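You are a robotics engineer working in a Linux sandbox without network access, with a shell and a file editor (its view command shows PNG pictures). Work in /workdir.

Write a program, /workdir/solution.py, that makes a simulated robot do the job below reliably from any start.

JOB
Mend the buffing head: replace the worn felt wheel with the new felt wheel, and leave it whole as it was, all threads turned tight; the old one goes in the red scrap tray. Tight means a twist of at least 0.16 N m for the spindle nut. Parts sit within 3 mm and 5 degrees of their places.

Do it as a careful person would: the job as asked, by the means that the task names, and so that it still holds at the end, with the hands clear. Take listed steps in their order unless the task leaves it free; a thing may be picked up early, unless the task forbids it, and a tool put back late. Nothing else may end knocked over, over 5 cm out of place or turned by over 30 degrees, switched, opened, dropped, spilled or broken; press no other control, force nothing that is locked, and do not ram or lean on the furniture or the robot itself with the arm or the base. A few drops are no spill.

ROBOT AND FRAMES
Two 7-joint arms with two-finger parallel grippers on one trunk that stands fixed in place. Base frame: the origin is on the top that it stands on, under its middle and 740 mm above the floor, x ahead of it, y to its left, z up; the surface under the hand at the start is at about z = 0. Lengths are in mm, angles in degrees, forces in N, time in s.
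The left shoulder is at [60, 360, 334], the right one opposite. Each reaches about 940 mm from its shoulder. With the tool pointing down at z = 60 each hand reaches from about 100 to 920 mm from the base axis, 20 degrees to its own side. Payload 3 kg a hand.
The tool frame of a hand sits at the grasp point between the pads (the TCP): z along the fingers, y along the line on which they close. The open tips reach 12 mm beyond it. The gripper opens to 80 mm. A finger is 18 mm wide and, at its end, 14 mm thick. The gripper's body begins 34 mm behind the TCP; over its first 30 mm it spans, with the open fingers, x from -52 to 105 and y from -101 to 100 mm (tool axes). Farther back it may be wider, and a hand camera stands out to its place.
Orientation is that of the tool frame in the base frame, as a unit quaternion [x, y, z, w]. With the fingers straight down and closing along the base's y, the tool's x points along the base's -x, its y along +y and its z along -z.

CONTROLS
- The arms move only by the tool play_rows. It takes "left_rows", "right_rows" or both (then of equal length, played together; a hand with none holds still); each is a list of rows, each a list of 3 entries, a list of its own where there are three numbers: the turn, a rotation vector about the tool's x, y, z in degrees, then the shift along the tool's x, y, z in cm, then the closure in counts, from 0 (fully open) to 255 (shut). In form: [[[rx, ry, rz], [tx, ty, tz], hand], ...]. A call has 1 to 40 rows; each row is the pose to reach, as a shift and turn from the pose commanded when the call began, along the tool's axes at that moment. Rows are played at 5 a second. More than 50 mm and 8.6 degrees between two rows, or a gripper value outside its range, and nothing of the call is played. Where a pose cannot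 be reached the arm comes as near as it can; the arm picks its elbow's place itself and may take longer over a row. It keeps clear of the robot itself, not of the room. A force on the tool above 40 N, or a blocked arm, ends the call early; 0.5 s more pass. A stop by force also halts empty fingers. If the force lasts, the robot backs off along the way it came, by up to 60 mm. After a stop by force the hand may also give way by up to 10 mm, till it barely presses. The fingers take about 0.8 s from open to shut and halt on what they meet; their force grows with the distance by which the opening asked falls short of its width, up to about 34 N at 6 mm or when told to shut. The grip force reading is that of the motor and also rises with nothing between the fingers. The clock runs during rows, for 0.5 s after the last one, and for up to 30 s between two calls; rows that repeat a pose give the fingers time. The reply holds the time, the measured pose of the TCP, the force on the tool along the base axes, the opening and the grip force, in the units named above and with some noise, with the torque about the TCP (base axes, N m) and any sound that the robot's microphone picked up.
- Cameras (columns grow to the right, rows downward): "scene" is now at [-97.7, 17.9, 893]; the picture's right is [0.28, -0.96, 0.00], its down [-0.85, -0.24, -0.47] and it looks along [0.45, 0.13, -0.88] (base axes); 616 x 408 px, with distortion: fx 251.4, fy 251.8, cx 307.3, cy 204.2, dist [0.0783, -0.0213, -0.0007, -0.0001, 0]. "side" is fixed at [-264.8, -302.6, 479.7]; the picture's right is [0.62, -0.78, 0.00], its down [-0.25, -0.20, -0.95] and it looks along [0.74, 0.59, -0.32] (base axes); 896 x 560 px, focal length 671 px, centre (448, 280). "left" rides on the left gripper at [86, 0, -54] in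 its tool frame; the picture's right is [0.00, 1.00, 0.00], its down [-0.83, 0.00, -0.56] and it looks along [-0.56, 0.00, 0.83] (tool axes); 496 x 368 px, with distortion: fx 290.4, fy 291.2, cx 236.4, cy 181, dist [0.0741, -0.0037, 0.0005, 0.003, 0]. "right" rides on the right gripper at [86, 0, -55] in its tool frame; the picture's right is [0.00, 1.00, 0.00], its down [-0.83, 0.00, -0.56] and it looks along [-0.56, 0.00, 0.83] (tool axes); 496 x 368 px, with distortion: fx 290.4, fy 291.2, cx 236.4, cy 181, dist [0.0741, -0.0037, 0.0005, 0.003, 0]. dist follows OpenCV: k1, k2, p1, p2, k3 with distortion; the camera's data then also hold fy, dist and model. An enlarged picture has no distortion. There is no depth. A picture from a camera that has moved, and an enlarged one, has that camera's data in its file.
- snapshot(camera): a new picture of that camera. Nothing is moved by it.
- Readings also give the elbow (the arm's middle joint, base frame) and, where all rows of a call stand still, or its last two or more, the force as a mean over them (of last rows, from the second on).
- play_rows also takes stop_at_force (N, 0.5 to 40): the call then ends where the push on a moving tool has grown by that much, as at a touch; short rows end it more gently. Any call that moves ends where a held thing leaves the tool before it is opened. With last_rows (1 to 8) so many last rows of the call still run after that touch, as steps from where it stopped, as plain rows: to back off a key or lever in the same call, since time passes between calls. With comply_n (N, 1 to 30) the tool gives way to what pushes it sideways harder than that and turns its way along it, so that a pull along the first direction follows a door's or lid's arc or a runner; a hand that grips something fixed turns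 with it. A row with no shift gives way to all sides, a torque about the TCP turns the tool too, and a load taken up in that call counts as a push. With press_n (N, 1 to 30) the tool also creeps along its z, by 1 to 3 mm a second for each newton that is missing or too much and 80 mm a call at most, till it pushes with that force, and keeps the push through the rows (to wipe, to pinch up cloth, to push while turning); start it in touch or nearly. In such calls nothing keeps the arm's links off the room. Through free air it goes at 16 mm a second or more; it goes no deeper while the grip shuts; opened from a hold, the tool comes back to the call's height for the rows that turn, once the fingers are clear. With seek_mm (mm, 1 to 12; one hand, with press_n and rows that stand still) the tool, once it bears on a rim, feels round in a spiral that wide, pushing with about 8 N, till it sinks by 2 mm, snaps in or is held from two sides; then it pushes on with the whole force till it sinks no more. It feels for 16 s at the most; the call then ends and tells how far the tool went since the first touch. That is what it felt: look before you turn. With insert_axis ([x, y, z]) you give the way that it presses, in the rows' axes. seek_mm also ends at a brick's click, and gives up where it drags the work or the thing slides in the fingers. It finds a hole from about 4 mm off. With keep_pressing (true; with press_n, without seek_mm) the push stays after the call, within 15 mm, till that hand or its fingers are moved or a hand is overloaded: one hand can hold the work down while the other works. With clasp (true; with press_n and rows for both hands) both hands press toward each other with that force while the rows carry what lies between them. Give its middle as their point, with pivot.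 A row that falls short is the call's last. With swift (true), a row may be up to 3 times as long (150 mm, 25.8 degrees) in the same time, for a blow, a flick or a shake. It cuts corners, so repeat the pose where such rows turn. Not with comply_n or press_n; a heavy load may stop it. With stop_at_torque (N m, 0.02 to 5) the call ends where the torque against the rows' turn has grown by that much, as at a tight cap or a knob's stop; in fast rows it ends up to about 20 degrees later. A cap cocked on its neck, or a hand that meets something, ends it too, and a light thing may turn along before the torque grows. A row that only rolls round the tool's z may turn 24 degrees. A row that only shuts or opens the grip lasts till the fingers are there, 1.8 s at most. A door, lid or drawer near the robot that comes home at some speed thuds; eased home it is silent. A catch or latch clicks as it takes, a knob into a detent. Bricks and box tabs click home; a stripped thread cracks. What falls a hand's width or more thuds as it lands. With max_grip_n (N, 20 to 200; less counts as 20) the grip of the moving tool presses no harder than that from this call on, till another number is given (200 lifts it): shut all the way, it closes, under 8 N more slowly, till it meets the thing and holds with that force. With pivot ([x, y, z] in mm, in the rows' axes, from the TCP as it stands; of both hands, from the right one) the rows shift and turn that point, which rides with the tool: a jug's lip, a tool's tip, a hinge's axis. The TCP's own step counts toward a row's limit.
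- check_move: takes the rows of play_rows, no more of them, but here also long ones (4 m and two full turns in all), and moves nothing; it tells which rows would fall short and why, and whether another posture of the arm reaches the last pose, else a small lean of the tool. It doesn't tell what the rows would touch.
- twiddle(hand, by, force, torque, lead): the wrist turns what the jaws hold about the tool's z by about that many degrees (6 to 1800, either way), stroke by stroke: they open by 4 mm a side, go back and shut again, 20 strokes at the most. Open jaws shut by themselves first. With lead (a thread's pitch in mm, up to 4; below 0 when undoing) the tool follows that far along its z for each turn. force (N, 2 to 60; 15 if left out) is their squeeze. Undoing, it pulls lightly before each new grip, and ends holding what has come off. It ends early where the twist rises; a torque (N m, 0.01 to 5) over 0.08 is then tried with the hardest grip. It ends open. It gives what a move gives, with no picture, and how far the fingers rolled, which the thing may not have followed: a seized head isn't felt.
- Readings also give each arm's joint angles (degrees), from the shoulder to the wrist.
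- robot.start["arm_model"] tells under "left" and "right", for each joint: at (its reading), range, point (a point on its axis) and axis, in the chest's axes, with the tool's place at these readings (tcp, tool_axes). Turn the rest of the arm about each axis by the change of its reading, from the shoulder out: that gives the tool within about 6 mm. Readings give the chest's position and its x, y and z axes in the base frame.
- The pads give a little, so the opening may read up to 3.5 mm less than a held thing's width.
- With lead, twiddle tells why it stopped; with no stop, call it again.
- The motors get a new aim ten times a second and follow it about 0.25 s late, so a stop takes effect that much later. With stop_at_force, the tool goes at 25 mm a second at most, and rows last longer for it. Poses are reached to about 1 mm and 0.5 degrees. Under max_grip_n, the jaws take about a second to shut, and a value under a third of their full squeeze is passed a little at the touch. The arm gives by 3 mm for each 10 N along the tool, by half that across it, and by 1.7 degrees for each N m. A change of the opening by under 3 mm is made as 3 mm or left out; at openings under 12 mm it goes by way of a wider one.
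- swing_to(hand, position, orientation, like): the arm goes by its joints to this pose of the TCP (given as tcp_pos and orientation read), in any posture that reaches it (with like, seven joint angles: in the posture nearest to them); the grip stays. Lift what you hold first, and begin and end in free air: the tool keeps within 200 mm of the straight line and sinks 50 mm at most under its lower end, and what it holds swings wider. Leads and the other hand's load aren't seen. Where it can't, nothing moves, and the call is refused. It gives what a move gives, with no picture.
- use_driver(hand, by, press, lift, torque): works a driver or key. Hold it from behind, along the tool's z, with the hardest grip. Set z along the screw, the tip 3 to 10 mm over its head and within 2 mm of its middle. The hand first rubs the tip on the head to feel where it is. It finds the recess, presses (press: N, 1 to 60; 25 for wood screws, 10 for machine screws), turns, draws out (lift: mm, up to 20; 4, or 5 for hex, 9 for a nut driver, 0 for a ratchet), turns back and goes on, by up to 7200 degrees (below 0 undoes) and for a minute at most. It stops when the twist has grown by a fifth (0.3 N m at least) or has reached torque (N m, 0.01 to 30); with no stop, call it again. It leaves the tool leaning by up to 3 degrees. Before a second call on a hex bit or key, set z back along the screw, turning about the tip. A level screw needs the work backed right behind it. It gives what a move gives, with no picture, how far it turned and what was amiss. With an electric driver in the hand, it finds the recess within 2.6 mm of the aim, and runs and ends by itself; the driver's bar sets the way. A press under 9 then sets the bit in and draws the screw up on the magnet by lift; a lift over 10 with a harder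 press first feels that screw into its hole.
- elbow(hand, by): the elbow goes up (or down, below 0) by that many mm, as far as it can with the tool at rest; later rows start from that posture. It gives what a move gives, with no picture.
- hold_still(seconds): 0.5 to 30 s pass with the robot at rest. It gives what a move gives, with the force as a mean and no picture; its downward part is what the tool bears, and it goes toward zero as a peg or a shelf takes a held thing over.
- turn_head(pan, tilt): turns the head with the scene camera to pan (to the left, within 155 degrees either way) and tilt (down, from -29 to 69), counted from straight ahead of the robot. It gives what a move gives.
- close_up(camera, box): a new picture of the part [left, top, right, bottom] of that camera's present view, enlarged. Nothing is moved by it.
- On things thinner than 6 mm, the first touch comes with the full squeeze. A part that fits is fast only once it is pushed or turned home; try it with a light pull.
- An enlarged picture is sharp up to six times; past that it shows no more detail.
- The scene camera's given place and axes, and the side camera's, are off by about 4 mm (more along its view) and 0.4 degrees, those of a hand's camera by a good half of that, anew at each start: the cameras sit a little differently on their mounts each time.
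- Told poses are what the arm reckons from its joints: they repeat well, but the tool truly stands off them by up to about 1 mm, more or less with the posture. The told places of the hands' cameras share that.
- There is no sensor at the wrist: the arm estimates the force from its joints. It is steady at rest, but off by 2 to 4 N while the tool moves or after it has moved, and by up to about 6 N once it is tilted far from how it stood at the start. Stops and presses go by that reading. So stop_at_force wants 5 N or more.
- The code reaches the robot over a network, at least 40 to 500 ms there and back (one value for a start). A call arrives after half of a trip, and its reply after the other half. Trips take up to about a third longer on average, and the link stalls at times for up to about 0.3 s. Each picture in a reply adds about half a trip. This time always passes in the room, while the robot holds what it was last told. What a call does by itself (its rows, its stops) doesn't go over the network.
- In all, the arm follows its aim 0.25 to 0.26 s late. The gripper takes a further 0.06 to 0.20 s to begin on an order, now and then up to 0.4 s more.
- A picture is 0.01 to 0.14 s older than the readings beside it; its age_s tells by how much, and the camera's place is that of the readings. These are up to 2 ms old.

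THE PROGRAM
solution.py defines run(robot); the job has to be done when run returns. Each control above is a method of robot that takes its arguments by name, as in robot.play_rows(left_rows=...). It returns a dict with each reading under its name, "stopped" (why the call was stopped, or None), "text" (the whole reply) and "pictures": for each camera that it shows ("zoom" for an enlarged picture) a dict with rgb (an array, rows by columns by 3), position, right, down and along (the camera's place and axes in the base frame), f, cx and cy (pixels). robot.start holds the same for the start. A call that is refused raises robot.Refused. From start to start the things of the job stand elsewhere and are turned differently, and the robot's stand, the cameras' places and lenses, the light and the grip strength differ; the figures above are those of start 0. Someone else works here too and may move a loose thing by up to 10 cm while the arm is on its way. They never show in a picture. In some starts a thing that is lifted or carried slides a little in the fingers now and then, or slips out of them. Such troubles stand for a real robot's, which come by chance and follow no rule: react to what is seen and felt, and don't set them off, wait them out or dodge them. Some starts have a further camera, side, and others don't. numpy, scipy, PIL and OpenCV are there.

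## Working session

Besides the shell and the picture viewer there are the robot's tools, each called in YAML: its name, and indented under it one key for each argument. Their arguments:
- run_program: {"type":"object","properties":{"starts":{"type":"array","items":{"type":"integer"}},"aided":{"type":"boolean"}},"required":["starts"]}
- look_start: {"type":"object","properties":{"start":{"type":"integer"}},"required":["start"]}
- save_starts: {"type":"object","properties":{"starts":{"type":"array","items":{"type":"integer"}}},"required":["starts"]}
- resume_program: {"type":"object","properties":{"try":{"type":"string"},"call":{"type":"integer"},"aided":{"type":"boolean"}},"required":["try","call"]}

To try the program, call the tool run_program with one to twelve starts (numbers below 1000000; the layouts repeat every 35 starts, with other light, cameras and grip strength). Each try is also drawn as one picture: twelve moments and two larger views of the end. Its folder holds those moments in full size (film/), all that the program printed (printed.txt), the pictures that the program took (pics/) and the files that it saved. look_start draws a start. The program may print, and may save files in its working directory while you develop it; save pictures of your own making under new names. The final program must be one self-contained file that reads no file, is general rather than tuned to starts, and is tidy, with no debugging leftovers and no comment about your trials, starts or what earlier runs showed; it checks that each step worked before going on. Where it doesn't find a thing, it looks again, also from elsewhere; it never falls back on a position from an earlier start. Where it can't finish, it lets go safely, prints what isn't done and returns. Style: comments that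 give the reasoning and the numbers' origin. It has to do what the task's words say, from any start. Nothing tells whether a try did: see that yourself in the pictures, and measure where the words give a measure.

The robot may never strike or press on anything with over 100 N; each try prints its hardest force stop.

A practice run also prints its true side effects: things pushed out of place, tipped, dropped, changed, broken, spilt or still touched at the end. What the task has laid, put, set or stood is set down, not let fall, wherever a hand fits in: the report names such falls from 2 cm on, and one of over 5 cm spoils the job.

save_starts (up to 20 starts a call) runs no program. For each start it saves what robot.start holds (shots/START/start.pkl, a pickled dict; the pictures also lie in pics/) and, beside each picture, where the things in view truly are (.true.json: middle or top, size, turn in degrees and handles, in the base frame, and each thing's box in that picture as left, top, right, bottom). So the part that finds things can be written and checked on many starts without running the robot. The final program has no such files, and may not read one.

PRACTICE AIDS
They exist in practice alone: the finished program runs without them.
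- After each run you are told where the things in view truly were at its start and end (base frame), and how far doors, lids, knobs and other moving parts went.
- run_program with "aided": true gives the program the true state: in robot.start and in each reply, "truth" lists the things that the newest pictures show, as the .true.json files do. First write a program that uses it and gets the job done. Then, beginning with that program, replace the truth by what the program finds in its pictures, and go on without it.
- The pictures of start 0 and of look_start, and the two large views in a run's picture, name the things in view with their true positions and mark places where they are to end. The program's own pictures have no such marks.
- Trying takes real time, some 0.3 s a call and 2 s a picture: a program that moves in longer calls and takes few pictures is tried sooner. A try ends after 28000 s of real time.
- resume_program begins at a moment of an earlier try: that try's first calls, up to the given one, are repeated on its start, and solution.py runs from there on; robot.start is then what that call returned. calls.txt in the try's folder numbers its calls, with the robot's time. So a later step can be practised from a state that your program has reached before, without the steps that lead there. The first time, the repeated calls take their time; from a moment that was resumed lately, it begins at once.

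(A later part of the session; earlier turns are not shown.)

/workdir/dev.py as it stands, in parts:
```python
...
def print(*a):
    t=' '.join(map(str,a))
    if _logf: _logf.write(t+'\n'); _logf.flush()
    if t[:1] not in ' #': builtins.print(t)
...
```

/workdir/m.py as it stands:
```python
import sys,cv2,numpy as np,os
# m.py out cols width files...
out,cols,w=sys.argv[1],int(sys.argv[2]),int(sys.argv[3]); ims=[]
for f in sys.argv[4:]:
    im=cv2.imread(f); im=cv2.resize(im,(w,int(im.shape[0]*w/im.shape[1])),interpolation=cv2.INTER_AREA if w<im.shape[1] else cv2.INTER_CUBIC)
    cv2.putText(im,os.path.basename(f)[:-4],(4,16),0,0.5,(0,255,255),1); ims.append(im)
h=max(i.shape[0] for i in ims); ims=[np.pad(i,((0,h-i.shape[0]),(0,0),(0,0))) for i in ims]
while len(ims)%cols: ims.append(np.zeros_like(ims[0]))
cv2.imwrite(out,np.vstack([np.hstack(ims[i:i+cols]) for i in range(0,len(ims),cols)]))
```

View /workdir/v/e50819.png

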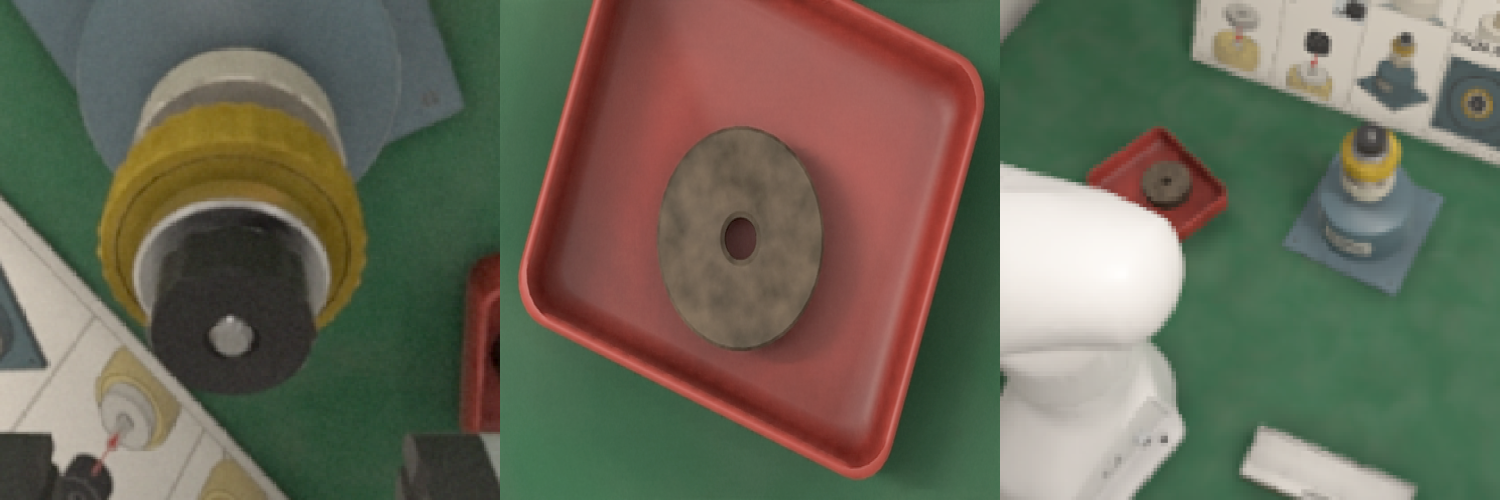

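View /workdir/v/z716.png

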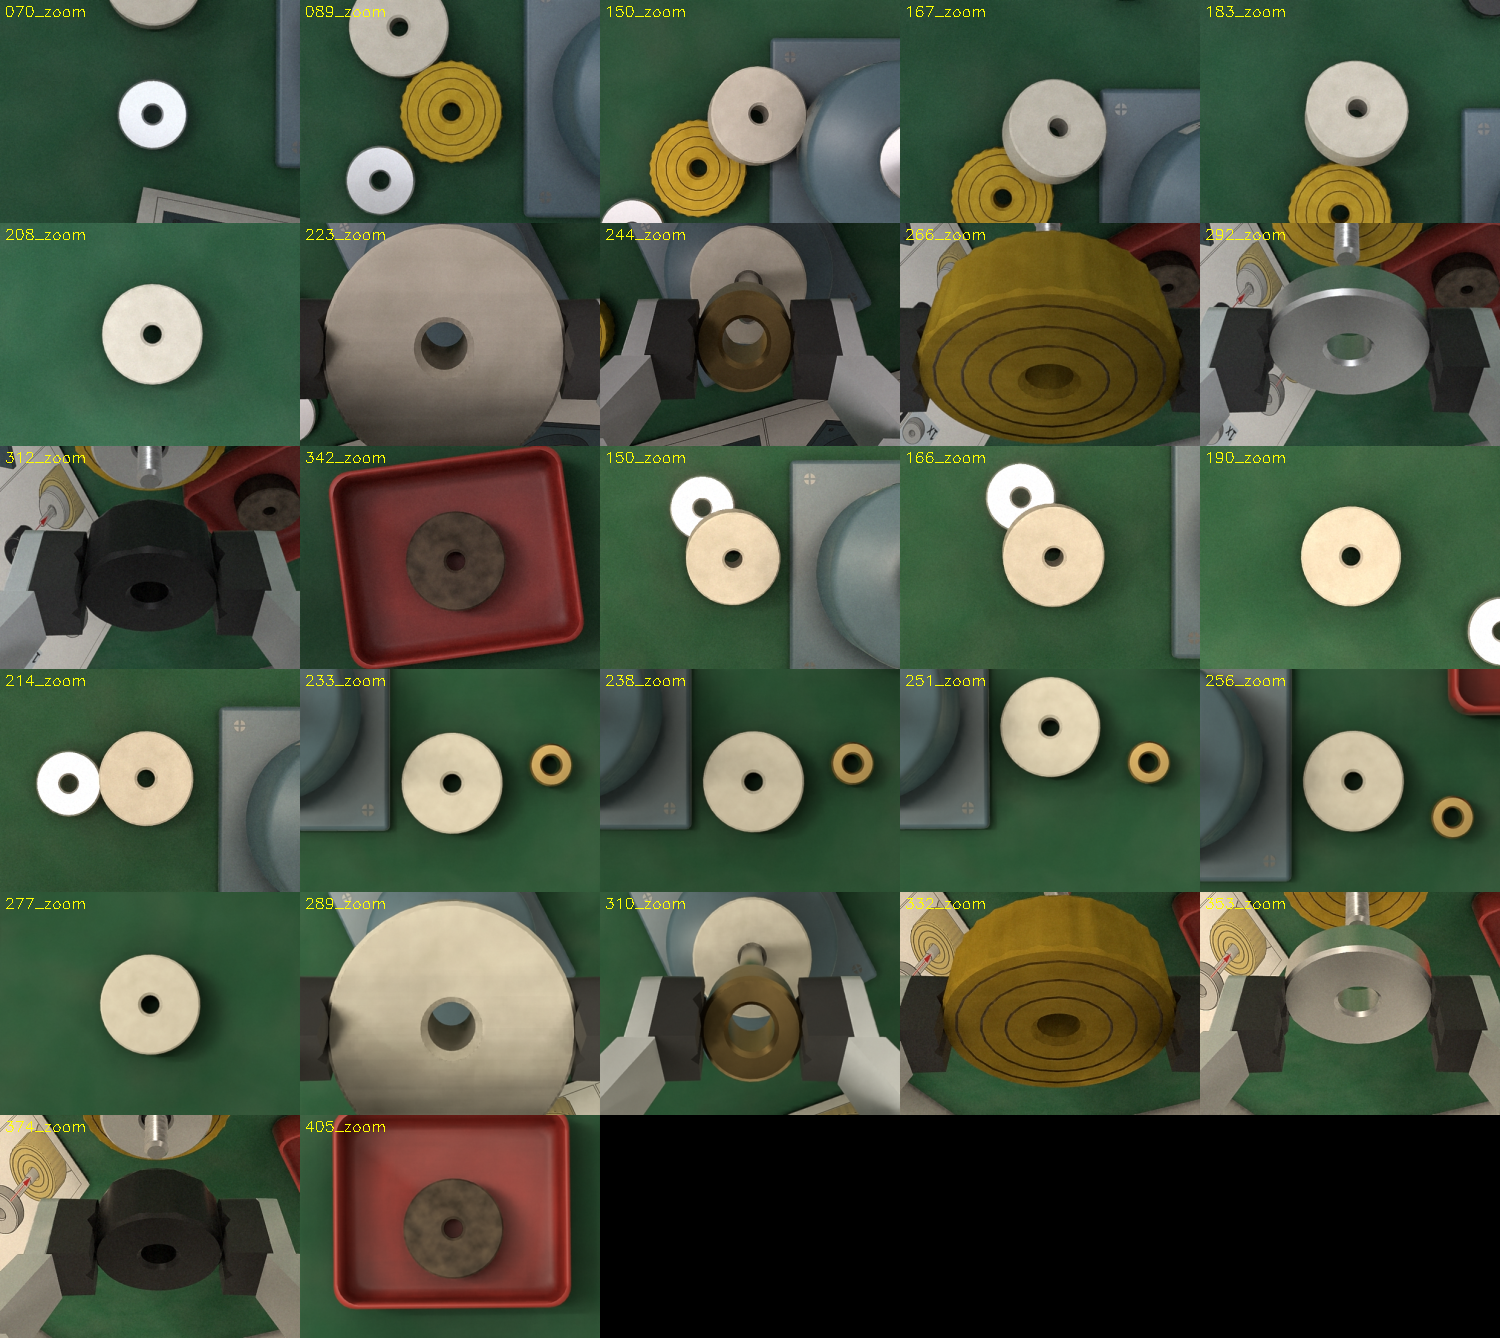

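run_program:
  starts: [52082,53380,54678,55976,57274,58573,59870,61168,62466,63764,65062,66342]

```text
start 52082: the program ran to its end; ended at 702 s after 232 calls; force stops 0; side effects: none; picture: runs/028_start52082/film.png
truly, at the start (base frame, mm): new felt wheel middle [430.0, 29.0, 10.0], turned 131.0 degrees; spacer collar middle [365.0, 210.0, 126.0], turned -90.0 degrees; cotton mop middle [365.0, 210.0, 143.0], turned -90.0 degrees; clamping flange middle [365.0, 210.0, 157.0], turned -90.0 degrees; spindle nut middle [365.0, 210.0, 169.0], turned -90.0 degrees; worn felt wheel middle [365.0, 210.0, 108.0], turned -90.0 degrees; red scrap tray top [314.0, 439.0, 4.0], turned -95.0 degrees; buffing head leaflet middle [606.0, 95.0, 133.0], turned -89.0 degrees; red scrap tray middle [314.0, 439.0, 15.0], turned -95.0 degrees
truly, at the end (base frame, mm): new felt wheel middle [365.0, 210.0, 108.0], turned -108.0 degrees; spacer collar middle [365.0, 210.0, 126.0], turned -90.0 degrees; cotton mop middle [365.0, 210.0, 143.0], turned -89.0 degrees; clamping flange middle [365.0, 210.0, 157.0], turned -89.0 degrees; spindle nut middle [365.0, 210.0, 169.0], turned 157.0 degrees; worn felt wheel middle [326.0, 440.0, 14.0], turned -62.0 degrees; red scrap tray top [314.0, 439.0, 4.0], turned -95.0 degrees; sunglasses leaflet middle [629.0, -480.0, 133.0], turned -90.0 degrees; red scrap tray middle [314.0, 439.0, 15.0], turned -95.0 degrees; lens rest middle [355.0, -680.0, 12.0], turned -90.0 degrees; black sunglass front middle [355.0, -265.0, 24.0], turned -90.0 degrees; brown sunglass front middle [429.0, -265.0, 24.0], turned -90.0 degrees
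The new wheel is on, the nut is tight and the worn wheel lies in the tray.

start 53380: the program ran to its end; ended at 728 s after 252 calls; force stops 0; side effects: none; picture: runs/028_start53380/film.png
truly, at the start (base frame, mm): new felt wheel middle [431.0, 18.0, 10.0], turned -96.0 degrees; spacer collar middle [365.0, 210.0, 126.0], turned -90.0 degrees; cotton mop middle [365.0, 210.0, 143.0], turned -90.0 degrees; clamping flange middle [365.0, 210.0, 157.0], turned -90.0 degrees; spindle nut middle [365.0, 210.0, 169.0], turned -90.0 degrees; worn felt wheel middle [365.0, 210.0, 108.0], turned -90.0 degrees; red scrap tray top [334.0, 413.0, 4.0], turned -69.0 degrees; buffing head leaflet middle [621.0, 139.0, 133.0], turned -92.0 degrees; red scrap tray middle [334.0, 413.0, 15.0], turned -69.0 degrees
truly, at the end (base frame, mm): new felt wheel middle [365.0, 210.0, 108.0], turned 14.0 degrees; spacer collar middle [365.0, 210.0, 126.0], turned -99.0 degrees; cotton mop middle [365.0, 210.0, 143.0], turned -60.0 degrees; clamping flange middle [365.0, 210.0, 157.0], turned -104.0 degrees; spindle nut middle [365.0, 210.0, 169.0], turned 167.0 degrees; worn felt wheel middle [346.0, 417.0, 14.0], turned -52.0 degrees; red scrap tray top [334.0, 413.0, 4.0], turned -69.0 degrees; sunglasses leaflet middle [629.0, -480.0, 133.0], turned -90.0 degrees; red scrap tray middle [334.0, 413.0, 15.0], turned -69.0 degrees; lens rest middle [355.0, -680.0, 12.0], turned -90.0 degrees; black sunglass front middle [355.0, -265.0, 24.0], turned -90.0 degrees; brown sunglass front middle [429.0, -265.0, 24.0], turned -90.0 degrees
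cotton mop: the jaws shut to 0 mm, which isn't its width; trying again
The new wheel is on, the nut is tight and the worn wheel lies in the tray.

start 54678: the program ran to its end; ended at 695 s after 232 calls; force stops 0; side effects: none; picture: runs/028_start54678/film.png
truly, at the start (base frame, mm): new felt wheel middle [324.0, -19.0, 10.0], turned -54.0 degrees; spacer collar middle [365.0, 210.0, 126.0], turned -90.0 degrees; cotton mop middle [365.0, 210.0, 143.0], turned -90.0 degrees; clamping flange middle [365.0, 210.0, 157.0], turned -90.0 degrees; spindle nut middle [365.0, 210.0, 169.0], turned -90.0 degrees; worn felt wheel middle [365.0, 210.0, 108.0], turned -90.0 degrees; red scrap tray top [284.0, 435.0, 4.0], turned -90.0 degrees; buffing head leaflet middle [587.0, 142.0, 133.0], turned -97.0 degrees
truly, at the end (base frame, mm): new felt wheel middle [365.0, 210.0, 108.0], turned -19.0 degrees; spacer collar middle [365.0, 210.0, 126.0], turned -91.0 degrees; cotton mop middle [365.0, 210.0, 143.0], turned -90.0 degrees; clamping flange middle [365.0, 210.0, 157.0], turned -89.0 degrees; spindle nut middle [365.0, 210.0, 169.0], turned 167.0 degrees; worn felt wheel middle [296.0, 436.0, 14.0], turned -46.0 degrees; red scrap tray top [284.0, 435.0, 4.0], turned -90.0 degrees; sunglasses leaflet middle [629.0, -480.0, 133.0], turned -90.0 degrees; red scrap tray middle [284.0, 435.0, 15.0], turned -90.0 degrees; lens rest middle [355.0, -680.0, 12.0], turned -90.0 degrees; black sunglass front middle [355.0, -265.0, 24.0], turned -90.0 degrees; brown sunglass front middle [429.0, -265.0, 24.0], turned -90.0 degrees
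The new wheel is on, the nut is tight and the worn wheel lies in the tray.

start 55976: the program ran to its end; ended at 728 s after 236 calls; force stops 0; side effects: none; picture: runs/028_start55976/film.png
truly, at the start (base frame, mm): new felt wheel middle [352.0, 33.0, 10.0], turned -46.0 degrees; spacer collar middle [365.0, 210.0, 126.0], turned -90.0 degrees; cotton mop middle [365.0, 210.0, 143.0], turned -90.0 degrees; clamping flange middle [365.0, 210.0, 157.0], turned -90.0 degrees; spindle nut middle [365.0, 210.0, 169.0], turned -90.0 degrees; worn felt wheel middle [365.0, 210.0, 108.0], turned -90.0 degrees; red scrap tray top [369.0, 454.0, 4.0], turned -71.0 degrees; buffing head leaflet middle [588.0, 332.0, 133.0], turned -92.0 degrees; red scrap tray middle [369.0, 454.0, 15.0], turned -71.0 degrees
truly, at the end (base frame, mm): new felt wheel middle [365.0, 210.0, 108.0], turned -24.0 degrees; spacer collar middle [365.0, 210.0, 126.0], turned -91.0 degrees; cotton mop middle [365.0, 210.0, 143.0], turned -89.0 degrees; clamping flange middle [365.0, 210.0, 157.0], turned -90.0 degrees; spindle nut middle [365.0, 210.0, 169.0], turned 152.0 degrees; worn felt wheel middle [369.0, 454.0, 14.0], turned -47.0 degrees; red scrap tray top [369.0, 454.0, 4.0], turned -71.0 degrees; sunglasses leaflet middle [629.0, -480.0, 133.0], turned -90.0 degrees; red scrap tray middle [369.0, 454.0, 15.0], turned -71.0 degrees; buffing head leaflet middle [588.0, 332.0, 133.0], turned -92.0 degrees; lens rest middle [355.0, -680.0, 12.0], turned -90.0 degrees; black sunglass front middle [355.0, -265.0, 24.0], turned -90.0 degrees; brown sunglass front middle [429.0, -265.0, 24.0], turned -90.0 degrees
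The new wheel is on, the nut is tight and the worn wheel lies in the tray.

start 57274: the program ran to its end; ended at 689 s after 231 calls; force stops 0; side effects: none; picture: runs/028_start57274/film.png
truly, at the start (base frame, mm): new felt wheel middle [303.0, 4.0, 10.0], turned 34.0 degrees; spacer collar middle [365.0, 210.0, 126.0], turned -90.0 degrees; cotton mop middle [365.0, 210.0, 143.0], turned -90.0 degrees; clamping flange middle [365.0, 210.0, 157.0], turned -90.0 degrees; spindle nut middle [365.0, 210.0, 169.0], turned -90.0 degrees; worn felt wheel middle [365.0, 210.0, 108.0], turned -90.0 degrees; red scrap tray top [314.0, 407.0, 4.0], turned -80.0 degrees; buffing head leaflet middle [552.0, 139.0, 133.0], turned -101.0 degrees
truly, at the end (base frame, mm): new felt wheel middle [365.0, 210.0, 108.0], turned 33.0 degrees; spacer collar middle [365.0, 210.0, 126.0], turned -90.0 degrees; cotton mop middle [365.0, 210.0, 143.0], turned -90.0 degrees; clamping flange middle [365.0, 210.0, 157.0], turned -89.0 degrees; spindle nut middle [365.0, 210.0, 169.0], turned 172.0 degrees; worn felt wheel middle [319.0, 409.0, 14.0], turned -53.0 degrees; red scrap tray top [314.0, 407.0, 4.0], turned -80.0 degrees; sunglasses leaflet middle [629.0, -480.0, 133.0], turned -90.0 degrees; red scrap tray middle [314.0, 407.0, 15.0], turned -80.0 degrees; lens rest middle [355.0, -680.0, 12.0], turned -90.0 degrees; black sunglass front middle [355.0, -265.0, 24.0], turned -90.0 degrees; brown sunglass front middle [429.0, -265.0, 24.0], turned -90.0 degrees
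The new wheel is on, the nut is tight and the worn wheel lies in the tray.

start 58573: the program ran to its end; ended at 759 s after 230 calls; force stops 0; side effects: none; picture: runs/028_start58573/film.png
truly, at the start (base frame, mm): new felt wheel middle [270.0, 72.0, 10.0], turned 11.0 degrees; spacer collar middle [365.0, 210.0, 126.0], turned -90.0 degrees; cotton mop middle [365.0, 210.0, 143.0], turned -90.0 degrees; clamping flange middle [365.0, 210.0, 157.0], turned -90.0 degrees; spindle nut middle [365.0, 210.0, 169.0], turned -90.0 degrees; worn felt wheel middle [365.0, 210.0, 108.0], turned -90.0 degrees; red scrap tray top [350.0, 425.0, 4.0], turned -118.0 degrees; buffing head leaflet middle [615.0, 108.0, 133.0], turned -90.0 degrees; red scrap tray middle [350.0, 425.0, 15.0], turned -118.0 degrees
truly, at the end (base frame, mm): new felt wheel middle [365.0, 210.0, 108.0], turned 99.0 degrees; spacer collar middle [365.0, 210.0, 126.0], turned -94.0 degrees; cotton mop middle [365.0, 210.0, 143.0], turned -91.0 degrees; clamping flange middle [365.0, 210.0, 157.0], turned -105.0 degrees; spindle nut middle [365.0, 210.0, 169.0], turned 166.0 degrees; worn felt wheel middle [359.0, 418.0, 14.0], turned -89.0 degrees; red scrap tray top [350.0, 425.0, 4.0], turned -118.0 degrees; sunglasses leaflet middle [629.0, -480.0, 133.0], turned -90.0 degrees; red scrap tray middle [350.0, 425.0, 15.0], turned -118.0 degrees; lens rest middle [355.0, -680.0, 12.0], turned -90.0 degrees; black sunglass front middle [355.0, -265.0, 24.0], turned -90.0 degrees; brown sunglass front middle [429.0, -265.0, 24.0], turned -90.0 degrees
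The new wheel is on, the nut is tight and the worn wheel lies in the tray.

start 59870: the program ran to its end; ended at 698 s after 234 calls; force stops 0; side effects: none; picture: runs/028_start59870/film.png
truly, at the start (base frame, mm): new felt wheel middle [258.0, 92.0, 10.0], turned 155.0 degrees; spacer collar middle [365.0, 210.0, 126.0], turned -90.0 degrees; cotton mop middle [365.0, 210.0, 143.0], turned -90.0 degrees; clamping flange middle [365.0, 210.0, 157.0], turned -90.0 degrees; spindle nut middle [365.0, 210.0, 169.0], turned -90.0 degrees; worn felt wheel middle [365.0, 210.0, 108.0], turned -90.0 degrees; red scrap tray top [368.0, 428.0, 4.0], turned -80.0 degrees; buffing head leaflet middle [573.0, 129.0, 133.0], turned -95.0 degrees
truly, at the end (base frame, mm): new felt wheel middle [365.0, 210.0, 108.0], turned -148.0 degrees; spacer collar middle [365.0, 210.0, 126.0], turned -91.0 degrees; cotton mop middle [365.0, 210.0, 143.0], turned -91.0 degrees; clamping flange middle [365.0, 210.0, 157.0], turned -90.0 degrees; spindle nut middle [365.0, 210.0, 169.0], turned 168.0 degrees; worn felt wheel middle [370.0, 427.0, 14.0], turned -52.0 degrees; red scrap tray top [368.0, 428.0, 4.0], turned -80.0 degrees; sunglasses leaflet middle [629.0, -480.0, 133.0], turned -90.0 degrees; red scrap tray middle [368.0, 428.0, 15.0], turned -80.0 degrees; lens rest middle [355.0, -680.0, 12.0], turned -90.0 degrees; black sunglass front middle [355.0, -265.0, 24.0], turned -90.0 degrees; brown sunglass front middle [429.0, -265.0, 24.0], turned -90.0 degrees
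The new wheel is on, the nut is tight and the worn wheel lies in the tray.

start 61168: the program ran to its end; ended at 749 s after 230 calls; force stops 0; side effects: none; picture: runs/028_start61168/film.png
truly, at the start (base frame, mm): new felt wheel middle [302.0, 69.0, 10.0], turned 90.0 degrees; spacer collar middle [365.0, 210.0, 126.0], turned -90.0 degrees; cotton mop middle [365.0, 210.0, 143.0], turned -90.0 degrees; clamping flange middle [365.0, 210.0, 157.0], turned -90.0 degrees; spindle nut middle [365.0, 210.0, 169.0], turned -90.0 degrees; worn felt wheel middle [365.0, 210.0, 108.0], turned -90.0 degrees; red scrap tray top [289.0, 438.0, 4.0], turned -87.0 degrees; buffing head leaflet middle [591.0, 189.0, 133.0], turned -90.0 degrees; red scrap tray middle [289.0, 438.0, 15.0], turned -87.0 degrees; brown sunglass front middle [429.0, -265.0, 24.0], turned -90.0 degrees
truly, at the end (base frame, mm): new felt wheel middle [365.0, 210.0, 108.0], turned 114.0 degrees; spacer collar middle [365.0, 210.0, 126.0], turned -75.0 degrees; cotton mop middle [365.0, 210.0, 143.0], turned -91.0 degrees; clamping flange middle [365.0, 210.0, 157.0], turned -74.0 degrees; spindle nut middle [365.0, 210.0, 169.0], turned -176.0 degrees; worn felt wheel middle [299.0, 438.0, 14.0], turned -46.0 degrees; red scrap tray top [289.0, 438.0, 4.0], turned -87.0 degrees; sunglasses leaflet middle [629.0, -480.0, 133.0], turned -90.0 degrees; red scrap tray middle [289.0, 438.0, 15.0], turned -87.0 degrees; lens rest middle [355.0, -680.0, 12.0], turned -90.0 degrees; black sunglass front middle [355.0, -265.0, 24.0], turned -90.0 degrees; brown sunglass front middle [429.0, -265.0, 24.0], turned -90.0 degrees
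The new wheel is on, the nut is tight and the worn wheel lies in the tray.

start 62466: the program ran to its end; ended at 728 s after 241 calls; force stops 0; side effects: none; picture: runs/028_start62466/film.png
truly, at the start (base frame, mm): new felt wheel middle [347.0, 92.0, 10.0], turned -33.0 degrees; spacer collar middle [365.0, 210.0, 126.0], turned -90.0 degrees; cotton mop middle [365.0, 210.0, 143.0], turned -90.0 degrees; clamping flange middle [365.0, 210.0, 157.0], turned -90.0 degrees; spindle nut middle [365.0, 210.0, 169.0], turned -90.0 degrees; worn felt wheel middle [365.0, 210.0, 108.0], turned -90.0 degrees; red scrap tray top [370.0, 414.0, 4.0], turned -83.0 degrees; red scrap tray middle [370.0, 414.0, 15.0], turned -83.0 degrees; buffing head leaflet middle [574.0, 230.0, 133.0], turned -94.0 degrees
truly, at the end (base frame, mm): new felt wheel middle [365.0, 210.0, 108.0], turned 44.0 degrees; spacer collar middle [365.0, 210.0, 126.0], turned -75.0 degrees; cotton mop middle [365.0, 210.0, 143.0], turned -91.0 degrees; clamping flange middle [365.0, 210.0, 157.0], turned -89.0 degrees; spindle nut middle [365.0, 210.0, 169.0], turned 168.0 degrees; worn felt wheel middle [371.0, 414.0, 14.0], turned -54.0 degrees; red scrap tray top [370.0, 414.0, 4.0], turned -83.0 degrees; sunglasses leaflet middle [629.0, -480.0, 133.0], turned -90.0 degrees; red scrap tray middle [370.0, 414.0, 15.0], turned -83.0 degrees; lens rest middle [355.0, -680.0, 12.0], turned -90.0 degrees; black sunglass front middle [355.0, -265.0, 24.0], turned -90.0 degrees; brown sunglass front middle [429.0, -265.0, 24.0], turned -90.0 degrees; buffing head leaflet middle [574.0, 230.0, 133.0], turned -94.0 degrees
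The new wheel is on, the nut is tight and the worn wheel lies in the tray.

start 63764: the program ran to its end; ended at 735 s after 230 calls; force stops 0; side effects: none; picture: runs/028_start63764/film.png
truly, at the start (base frame, mm): new felt wheel middle [292.0, 70.0, 10.0], turned 117.0 degrees; spacer collar middle [365.0, 210.0, 126.0], turned -90.0 degrees; cotton mop middle [365.0, 210.0, 143.0], turned -90.0 degrees; clamping flange middle [365.0, 210.0, 157.0], turned -90.0 degrees; spindle nut middle [365.0, 210.0, 169.0], turned -90.0 degrees; worn felt wheel middle [365.0, 210.0, 108.0], turned -90.0 degrees; red scrap tray top [310.0, 387.0, 4.0], turned -85.0 degrees; buffing head leaflet middle [570.0, 281.0, 133.0], turned -77.0 degrees
truly, at the end (base frame, mm): new felt wheel middle [365.0, 210.0, 108.0], turned 142.0 degrees; spacer collar middle [365.0, 210.0, 126.0], turned -90.0 degrees; cotton mop middle [365.0, 210.0, 143.0], turned -90.0 degrees; clamping flange middle [365.0, 210.0, 157.0], turned -105.0 degrees; spindle nut middle [365.0, 210.0, 169.0], turned 166.0 degrees; worn felt wheel middle [321.0, 388.0, 14.0], turned -57.0 degrees; red scrap tray top [310.0, 387.0, 4.0], turned -85.0 degrees; sunglasses leaflet middle [629.0, -480.0, 133.0], turned -90.0 degrees; red scrap tray middle [310.0, 387.0, 15.0], turned -85.0 degrees; buffing head leaflet middle [570.0, 281.0, 133.0], turned -77.0 degrees; lens rest middle [355.0, -680.0, 12.0], turned -90.0 degrees; black sunglass front middle [355.0, -265.0, 24.0], turned -90.0 degrees; brown sunglass front middle [429.0, -265.0, 24.0], turned -90.0 degrees
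The new wheel is on, the nut is tight and the worn wheel lies in the tray.

start 65062: the program ran to its end; ended at 698 s after 236 calls; force stops 0; side effects: none; picture: runs/028_start65062/film.png
truly, at the start (base frame, mm): new felt wheel middle [185.0, 71.0, 10.0], turned 179.0 degrees; spacer collar middle [365.0, 210.0, 126.0], turned -90.0 degrees; cotton mop middle [365.0, 210.0, 143.0], turned -90.0 degrees; clamping flange middle [365.0, 210.0, 157.0], turned -90.0 degrees; spindle nut middle [365.0, 210.0, 169.0], turned -90.0 degrees; worn felt wheel middle [365.0, 210.0, 108.0], turned -90.0 degrees; red scrap tray top [335.0, 371.0, 4.0], turned -87.0 degrees; buffing head leaflet middle [553.0, 298.0, 133.0], turned -85.0 degrees; red scrap tray middle [335.0, 371.0, 15.0], turned -87.0 degrees
truly, at the end (base frame, mm): new felt wheel middle [365.0, 210.0, 108.0], turned -171.0 degrees; spacer collar middle [365.0, 210.0, 126.0], turned -76.0 degrees; cotton mop middle [365.0, 210.0, 143.0], turned -90.0 degrees; clamping flange middle [365.0, 210.0, 157.0], turned -90.0 degrees; spindle nut middle [365.0, 210.0, 169.0], turned 170.0 degrees; worn felt wheel middle [349.0, 371.0, 14.0], turned -77.0 degrees; red scrap tray top [335.0, 371.0, 4.0], turned -87.0 degrees; sunglasses leaflet middle [629.0, -480.0, 133.0], turned -90.0 degrees; buffing head leaflet middle [553.0, 298.0, 133.0], turned -85.0 degrees; red scrap tray middle [335.0, 371.0, 15.0], turned -87.0 degrees; lens rest middle [355.0, -680.0, 12.0], turned -90.0 degrees; black sunglass front middle [355.0, -265.0, 24.0], turned -90.0 degrees; brown sunglass front middle [429.0, -265.0, 24.0], turned -90.0 degrees
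spacer collar: it has left the jaws; trying again
The new wheel is on, the nut is tight and the worn wheel lies in the tray.

start 66342: the program ran to its end; ended at 365 s after 107 calls; force stops 0; side effects: pressed on wally+ with the arm or base; picture: runs/028_start66342/film.png
truly, at the start (base frame, mm): new felt wheel middle [276.0, 122.0, 10.0], turned 137.0 degrees; spacer collar middle [265.0, 260.0, 126.0], turned -90.0 degrees; cotton mop middle [265.0, 260.0, 143.0], turned -90.0 degrees; clamping flange middle [265.0, 260.0, 157.0], turned -90.0 degrees; spindle nut middle [265.0, 260.0, 169.0], turned -90.0 degrees; worn felt wheel middle [265.0, 260.0, 108.0], turned -90.0 degrees; red scrap tray top [131.0, 160.0, 4.0], turned 34.0 degrees; buffing head leaflet middle [467.0, 383.0, 133.0], turned -81.0 degrees
truly, at the end (base frame, mm): new felt wheel middle [276.0, 122.0, 10.0], turned 137.0 degrees; spacer collar middle [461.0, 76.0, 8.0], turned -86.0 degrees; cotton mop middle [300.0, -11.0, 9.0], turned -107.0 degrees; clamping flange middle [179.0, 36.0, 5.0], turned -90.0 degrees; spindle nut middle [396.0, 84.0, 8.0], turned 166.0 degrees; worn felt wheel middle [265.0, 260.0, 108.0], turned -90.0 degrees; red scrap tray top [131.0, 160.0, 4.0], turned 34.0 degrees; buffing head leaflet middle [467.0, 383.0, 133.0], turned -81.0 degrees; sunglasses leaflet middle [529.0, -430.0, 133.0], turned -90.0 degrees; lens rest middle [255.0, -630.0, 12.0], turned -90.0 degrees; black right-hand plug-in temple middle [336.0, -788.0, 79.0], turned -90.0 degrees
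spacer collar: the hand didn't get where it was sent; trying again
Stopped at the spacer collar: it can't be set down.
Not done: take off the spacer collar; take off the worn felt wheel; scrap the worn felt wheel; fit the new felt wheel; fit the spacer collar; fit the cotton mop; fit the clamping flange; fit the spindle nut; check on the worn felt wheel.
```

View /workdir/runs/028_start66342/film.png

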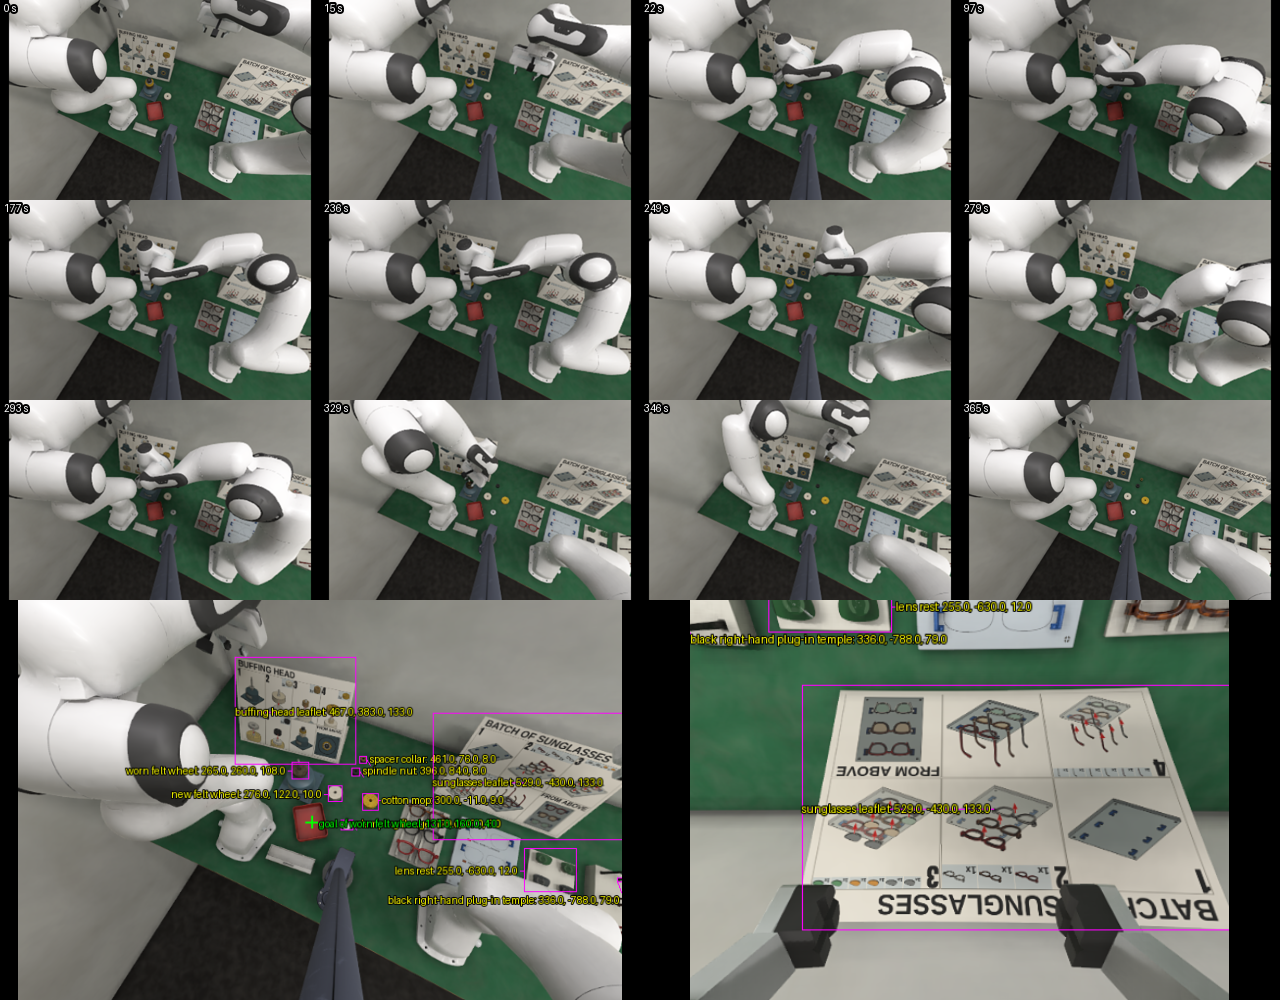

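```bash
cd /workdir; sed -n 68,110p runs/028_start66342/calls.txt | tr '\n' ';'; ls runs/028_start66342/pics runs/028_start66342/film | grep png | tr '\n' ' '; echo; grep -A30 "take_off \['collar" runs/025_start21017/log.txt | grep -v 'row 1$' | cut -c1-200
```

```text
68 305.1 s play_rows;69 305.3 s snapshot;70 307.7 s play_rows;71 311.7 s play_rows;72 313.0 s play_rows;73 315.5 s play_rows;74 315.7 s snapshot;75 320.0 s play_rows;76 320.4 s check_move;77 323.1 s play_rows;78 325.3 s play_rows;79 325.4 s snapshot;80 328.6 s play_rows;81 330.1 s play_rows;82 331.6 s play_rows;83 337.1 s play_rows;84 337.8 s check_move;85 339.0 s play_rows;86 341.7 s play_rows;87 342.6 s play_rows;88 343.3 s check_move;89 344.3 s play_rows;90 345.1 s play_rows;91 346.0 s check_move;92 347.0 s play_rows;93 347.8 s play_rows;94 348.8 s check_move;95 349.8 s play_rows;96 350.6 s play_rows;97 351.4 s check_move;98 352.4 s play_rows;99 353.3 s play_rows;100 354.2 s check_move;101 355.2 s play_rows;102 356.1 s play_rows;103 357.0 s check_move;104 358.1 s play_rows;105 360.3 s play_rows;106 361.7 s play_rows;107 364.9 s play_rows;00_0s.png 01_15s.png 02_22s.png 03_97s.png 04_177s.png 05_236s.png 06_249s.png 07_279s.png 08_293s.png 09_329s.png 10_346s.png 11_365s.png 000_left.png 000_right.png 000_scene.png 000_side.png 004_left.png 009_right.png 014_right.png 024_right.png 034_right.png 046_right.png 051_right.png 055_right.png 063_right.png 069_right.png 072_right.png 081_right.png 087_right.png 092_left.png 
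#74 t=298 take_off ['collar']
   #75   r move [389.9, -490.0, 400.0] -> err [2.0, -0.5, 0.1] yaw 0.3 lean 0.2 F [0.1, 0.4, 1.0] w 72.0  [6, -40, -22, 142, -14, 76, -8]
   #76 choose ['left', 38.0, 76] -> [[265.1, 259.1, 98.0], -26.21]
   #77   l move [266.9, 258.2, 215.0] -> err [-0.4, -0.4, -1.1] yaw -26.2 lean 38.0 F [0.4, -1.9, -0.9] w 80.0  [4, -22, 23, 158, 6, 81, -6]
   #79 FIT collar dof2 from [265.1, 259.1, 134.0] -> [264.8, 260.4, 134.0] pitch 0.0 contrast 0.58 shows True | truth ([265.0, 260.0, 126.0], 0)
   #80   l move [266.6, 259.5, 155.0] -> err [-0.1, 0.6, 0.4] yaw -26.1 lean 38.0 F [0.7, -0.8, 0.1] w 44.0  
   #81   l move [266.6, 259.5, 135.0] -> err [0.4, -0.1, -0.6] yaw -26.1 lean 38.3 F [0.6, -2.7, -0.9] w 44.0  
   #82 grip w 23.0 F [0.6, -2.7, -1.1] tcp [267.0, 259.4, 134.5]
#82 t=313 slide [205.0, 3]
   #83   l move [267.0, 259.4, 206.0] -> err [-0.4, -0.4, 0.6] yaw -26.0 lean 38.3 F [-1.1, -1.0, -3.2] w 23.0  
#83 t=317 park ['collar', 38.0, 'left', 38.0]
   #84 choose ['left', 38.0, 44] -> [[300.0, -12.0, 0.0], -72.18]
   #85   l move [266.6, 259.0, 215.0] -> err [0.3, 0.3, -0.2] yaw -26.1 lean 38.3 F [0.3, -2.2, -2.4] w 23.0  [4, -22, 22, 158, 6, 81, -7]
   #86   l move [300.0, -12.0, 215.0] -> err [-1.2, -0.2, -0.4] yaw -72.1 lean 38.0 F [0.0, -0.2, -0.5] w 23.0  [23, 17, 39, 118, -15, 88, -1]
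   #87 look: tray [[141.1, 167.4], 33.69] {'new': [275.3, 122.3, 0.0], 'nut': [395.1, 60.3, 0.0], 'flange': [179.5, 37.4, 0.0], 'mop': [540.3, 60.3, 0.0]}
#87 t=320 set_down ['collar', [300.0, -12.0, 0.0], 38.0]
   #88   l move [300.6, -13.9, 62.0] -> err [-0.0, 0.3, 0.0] yaw -72.5 lean 38.0 F [0.7, -1.9, 1.3] w 23.0  
      #89 STOP stopped in row 11 (left hand): the force on the tool changed by as much as was asked; the commanded pose now lies on the row's line, as far along as t
   #89   l move [300.6, -13.9, 12.0] -> err [0.5, -0.6, 4.6] yaw -72.4 lean 38.0 F [2.2, -1.7, 0.5] w 23.0 SHORT 
   #91   l move [301.1, -14.5, 215.0] -> err [-0.4, 0.5, 0.3] yaw -72.4 lean 37.8 F [0.7, -2.0, -1.0] w 38.0  
   #92 look: tray [[141.1, 167.4], 33.69] {'new': [275.0, 123.0, 0.0], 'nut': [395.2, 61.4, 0.0], 'flange': [179.6, 38.1, 0.0], 'mop': [540.3, 60.3, 0.0], 'collar': [299.4, -11.8, 0.0]}
#92 t=329 take_off ['worn']
   #93   l move [266.6, 259.5, 215.0] -> err [1.2, -0.2, 0.1] yaw -26.2 lean 38.3 F [-0.5, -1.5, 0.6] w 38.0  [4, -22, 22, 157, 6, 81, -7]
   #95 FIT worn dof1 from [264.8, 260.4, 157.8] -> [264.8, 260.4, 120.7] pitch 0.0 contrast 0.49 shows True | truth ([265.0, 260.0, 108.0], 0)
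   #96   l move [266.6, 259.5, 135.0] -> err [0.6, 0.0, 0.2] yaw -26.2 lean 38.0 F [0.8, -2.1, -0.2] w 76.0  
   #97   l move [266.6, 259.5, 115.0] -> err [-0.4, -0.2, -0.5] yaw -26.3 lean 37.9 F [0.6, -2.9, 1.0] w 76.0  
   #98 grip w 55.0 F [0.7, -2.9, 1.1] tcp [266.2, 259.3, 114.4]
#98 t=342 slide [205.0, 3]
   #99   l move [266.2, 259.3, 206.0] -> err [0.3, -0.2, 0.8] yaw -26.2 lean 38.0 F [-0.9, -1.2, -1.6] w 55.0  
#99 t=346 scrap []
   #99 choose ['left', 28.0, 76] -> None
```

```bash
cd /workdir && cat > solution.py <<'EOF'
def run(robot):
    print(robot.start['text'][:1500])
EOF
python m.py v/w.png 2 800 runs/028_start66342/film/09_329s.png runs/028_start66342/film/10_346s.png runs/028_start66342/pics/000_side.png runs/028_start66342/pics/000_scene.png
```

```text
(no output)
```

resume_program:
  try: "028_start66342"
  call: 86
  aided: true

```text
start 66342: the program ran to its end; ended at 342 s after 0 calls; force stops 0; side effects: buff collar is still touched; pressed on wally+ with the arm or base; picture: runs/029_start66342/film.png
truly, at the start (base frame, mm): new felt wheel middle [276.0, 122.0, 10.0], turned 137.0 degrees; spacer collar middle [265.0, 260.0, 126.0], turned -90.0 degrees; cotton mop middle [265.0, 260.0, 143.0], turned -90.0 degrees; clamping flange middle [265.0, 260.0, 157.0], turned -90.0 degrees; spindle nut middle [265.0, 260.0, 169.0], turned -90.0 degrees; worn felt wheel middle [265.0, 260.0, 108.0], turned -90.0 degrees; red scrap tray top [131.0, 160.0, 4.0], turned 34.0 degrees; buffing head leaflet middle [467.0, 383.0, 133.0], turned -81.0 degrees
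truly, at the end (base frame, mm): new felt wheel middle [276.0, 122.0, 10.0], turned 137.0 degrees; spacer collar middle [460.0, 79.0, 251.0], turned -86.0 degrees; cotton mop middle [300.0, -11.0, 9.0], turned -107.0 degrees; clamping flange middle [179.0, 36.0, 5.0], turned -90.0 degrees; spindle nut middle [396.0, 84.0, 8.0], turned 166.0 degrees; worn felt wheel middle [265.0, 260.0, 108.0], turned -90.0 degrees; red scrap tray top [131.0, 160.0, 4.0], turned 34.0 degrees; sunglasses leaflet middle [529.0, -430.0, 133.0], turned -90.0 degrees; buffing head leaflet middle [467.0, 383.0, 133.0], turned -81.0 degrees; brown sunglass front middle [329.0, -215.0, 24.0], turned -90.0 degrees; red scrap tray middle [131.0, 160.0, 15.0], turned 34.0 degrees; black sunglass front middle [255.0, -215.0, 24.0], turned -90.0 degrees; front rest middle [255.0, -215.0, 9.0], turned -90.0 degrees; lens rest middle [255.0, -630.0, 12.0], turned -90.0 degrees; black right-hand plug-in temple middle [336.0, -788.0, 79.0], turned -90.0 degrees
t: 341.7
left_tcp_pos: [462.7, 77.2, 260.0]
left_orientation: [0.174, 0.927, 0.069, -0.326]
left_force: [0.2, -0.4, 1.6]
left_ft_torque: [0.12, 0.13, -0.24]
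left_gripper_width: 23.1
left_gripper_force: 40.7
left_joint angles: [2.5, 22.1, 33.7, 102.8, -2.2, 96.6, 17.6]
left_elbow: [240.1, 305.9, 601.0]
right_tcp_pos: [388.8, -489.3, 400.9]
right_orientation: [-0.001, 1.0, -0.003, 0.001]
right_force: [0.1, -0.3, -0.1]
right_ft_torque: [0.08, -0.1, 0.23]
right_gripper_width: 71.7
right_gripper_force: 0.0
right_joint angles: [4.4, -40.5, -20.7, 143.2, -14.0, 75.7, -8.3]
right_elbow: [-84.1, -400.1, 624.9]
left joints allow a turn about the tool's z of: [270.0, -100.0]
the left wrist leant on something, up to 301 N
chest position: [-0.0, -0.1, 333.9]
chest axes: [[1.0, -0.0004, 0.0], [0.0004, 1.0, 0.0], [0.0, 0.0, 1.0]]
head pan, tilt: [24.0, 67.8]
hardest press of base, trunk or arm so far: 233 N
stops so far: 1
stopped in row 9 (left hand): the arm was blocked (hand on something outside); the commanded pose is now the measured one
```

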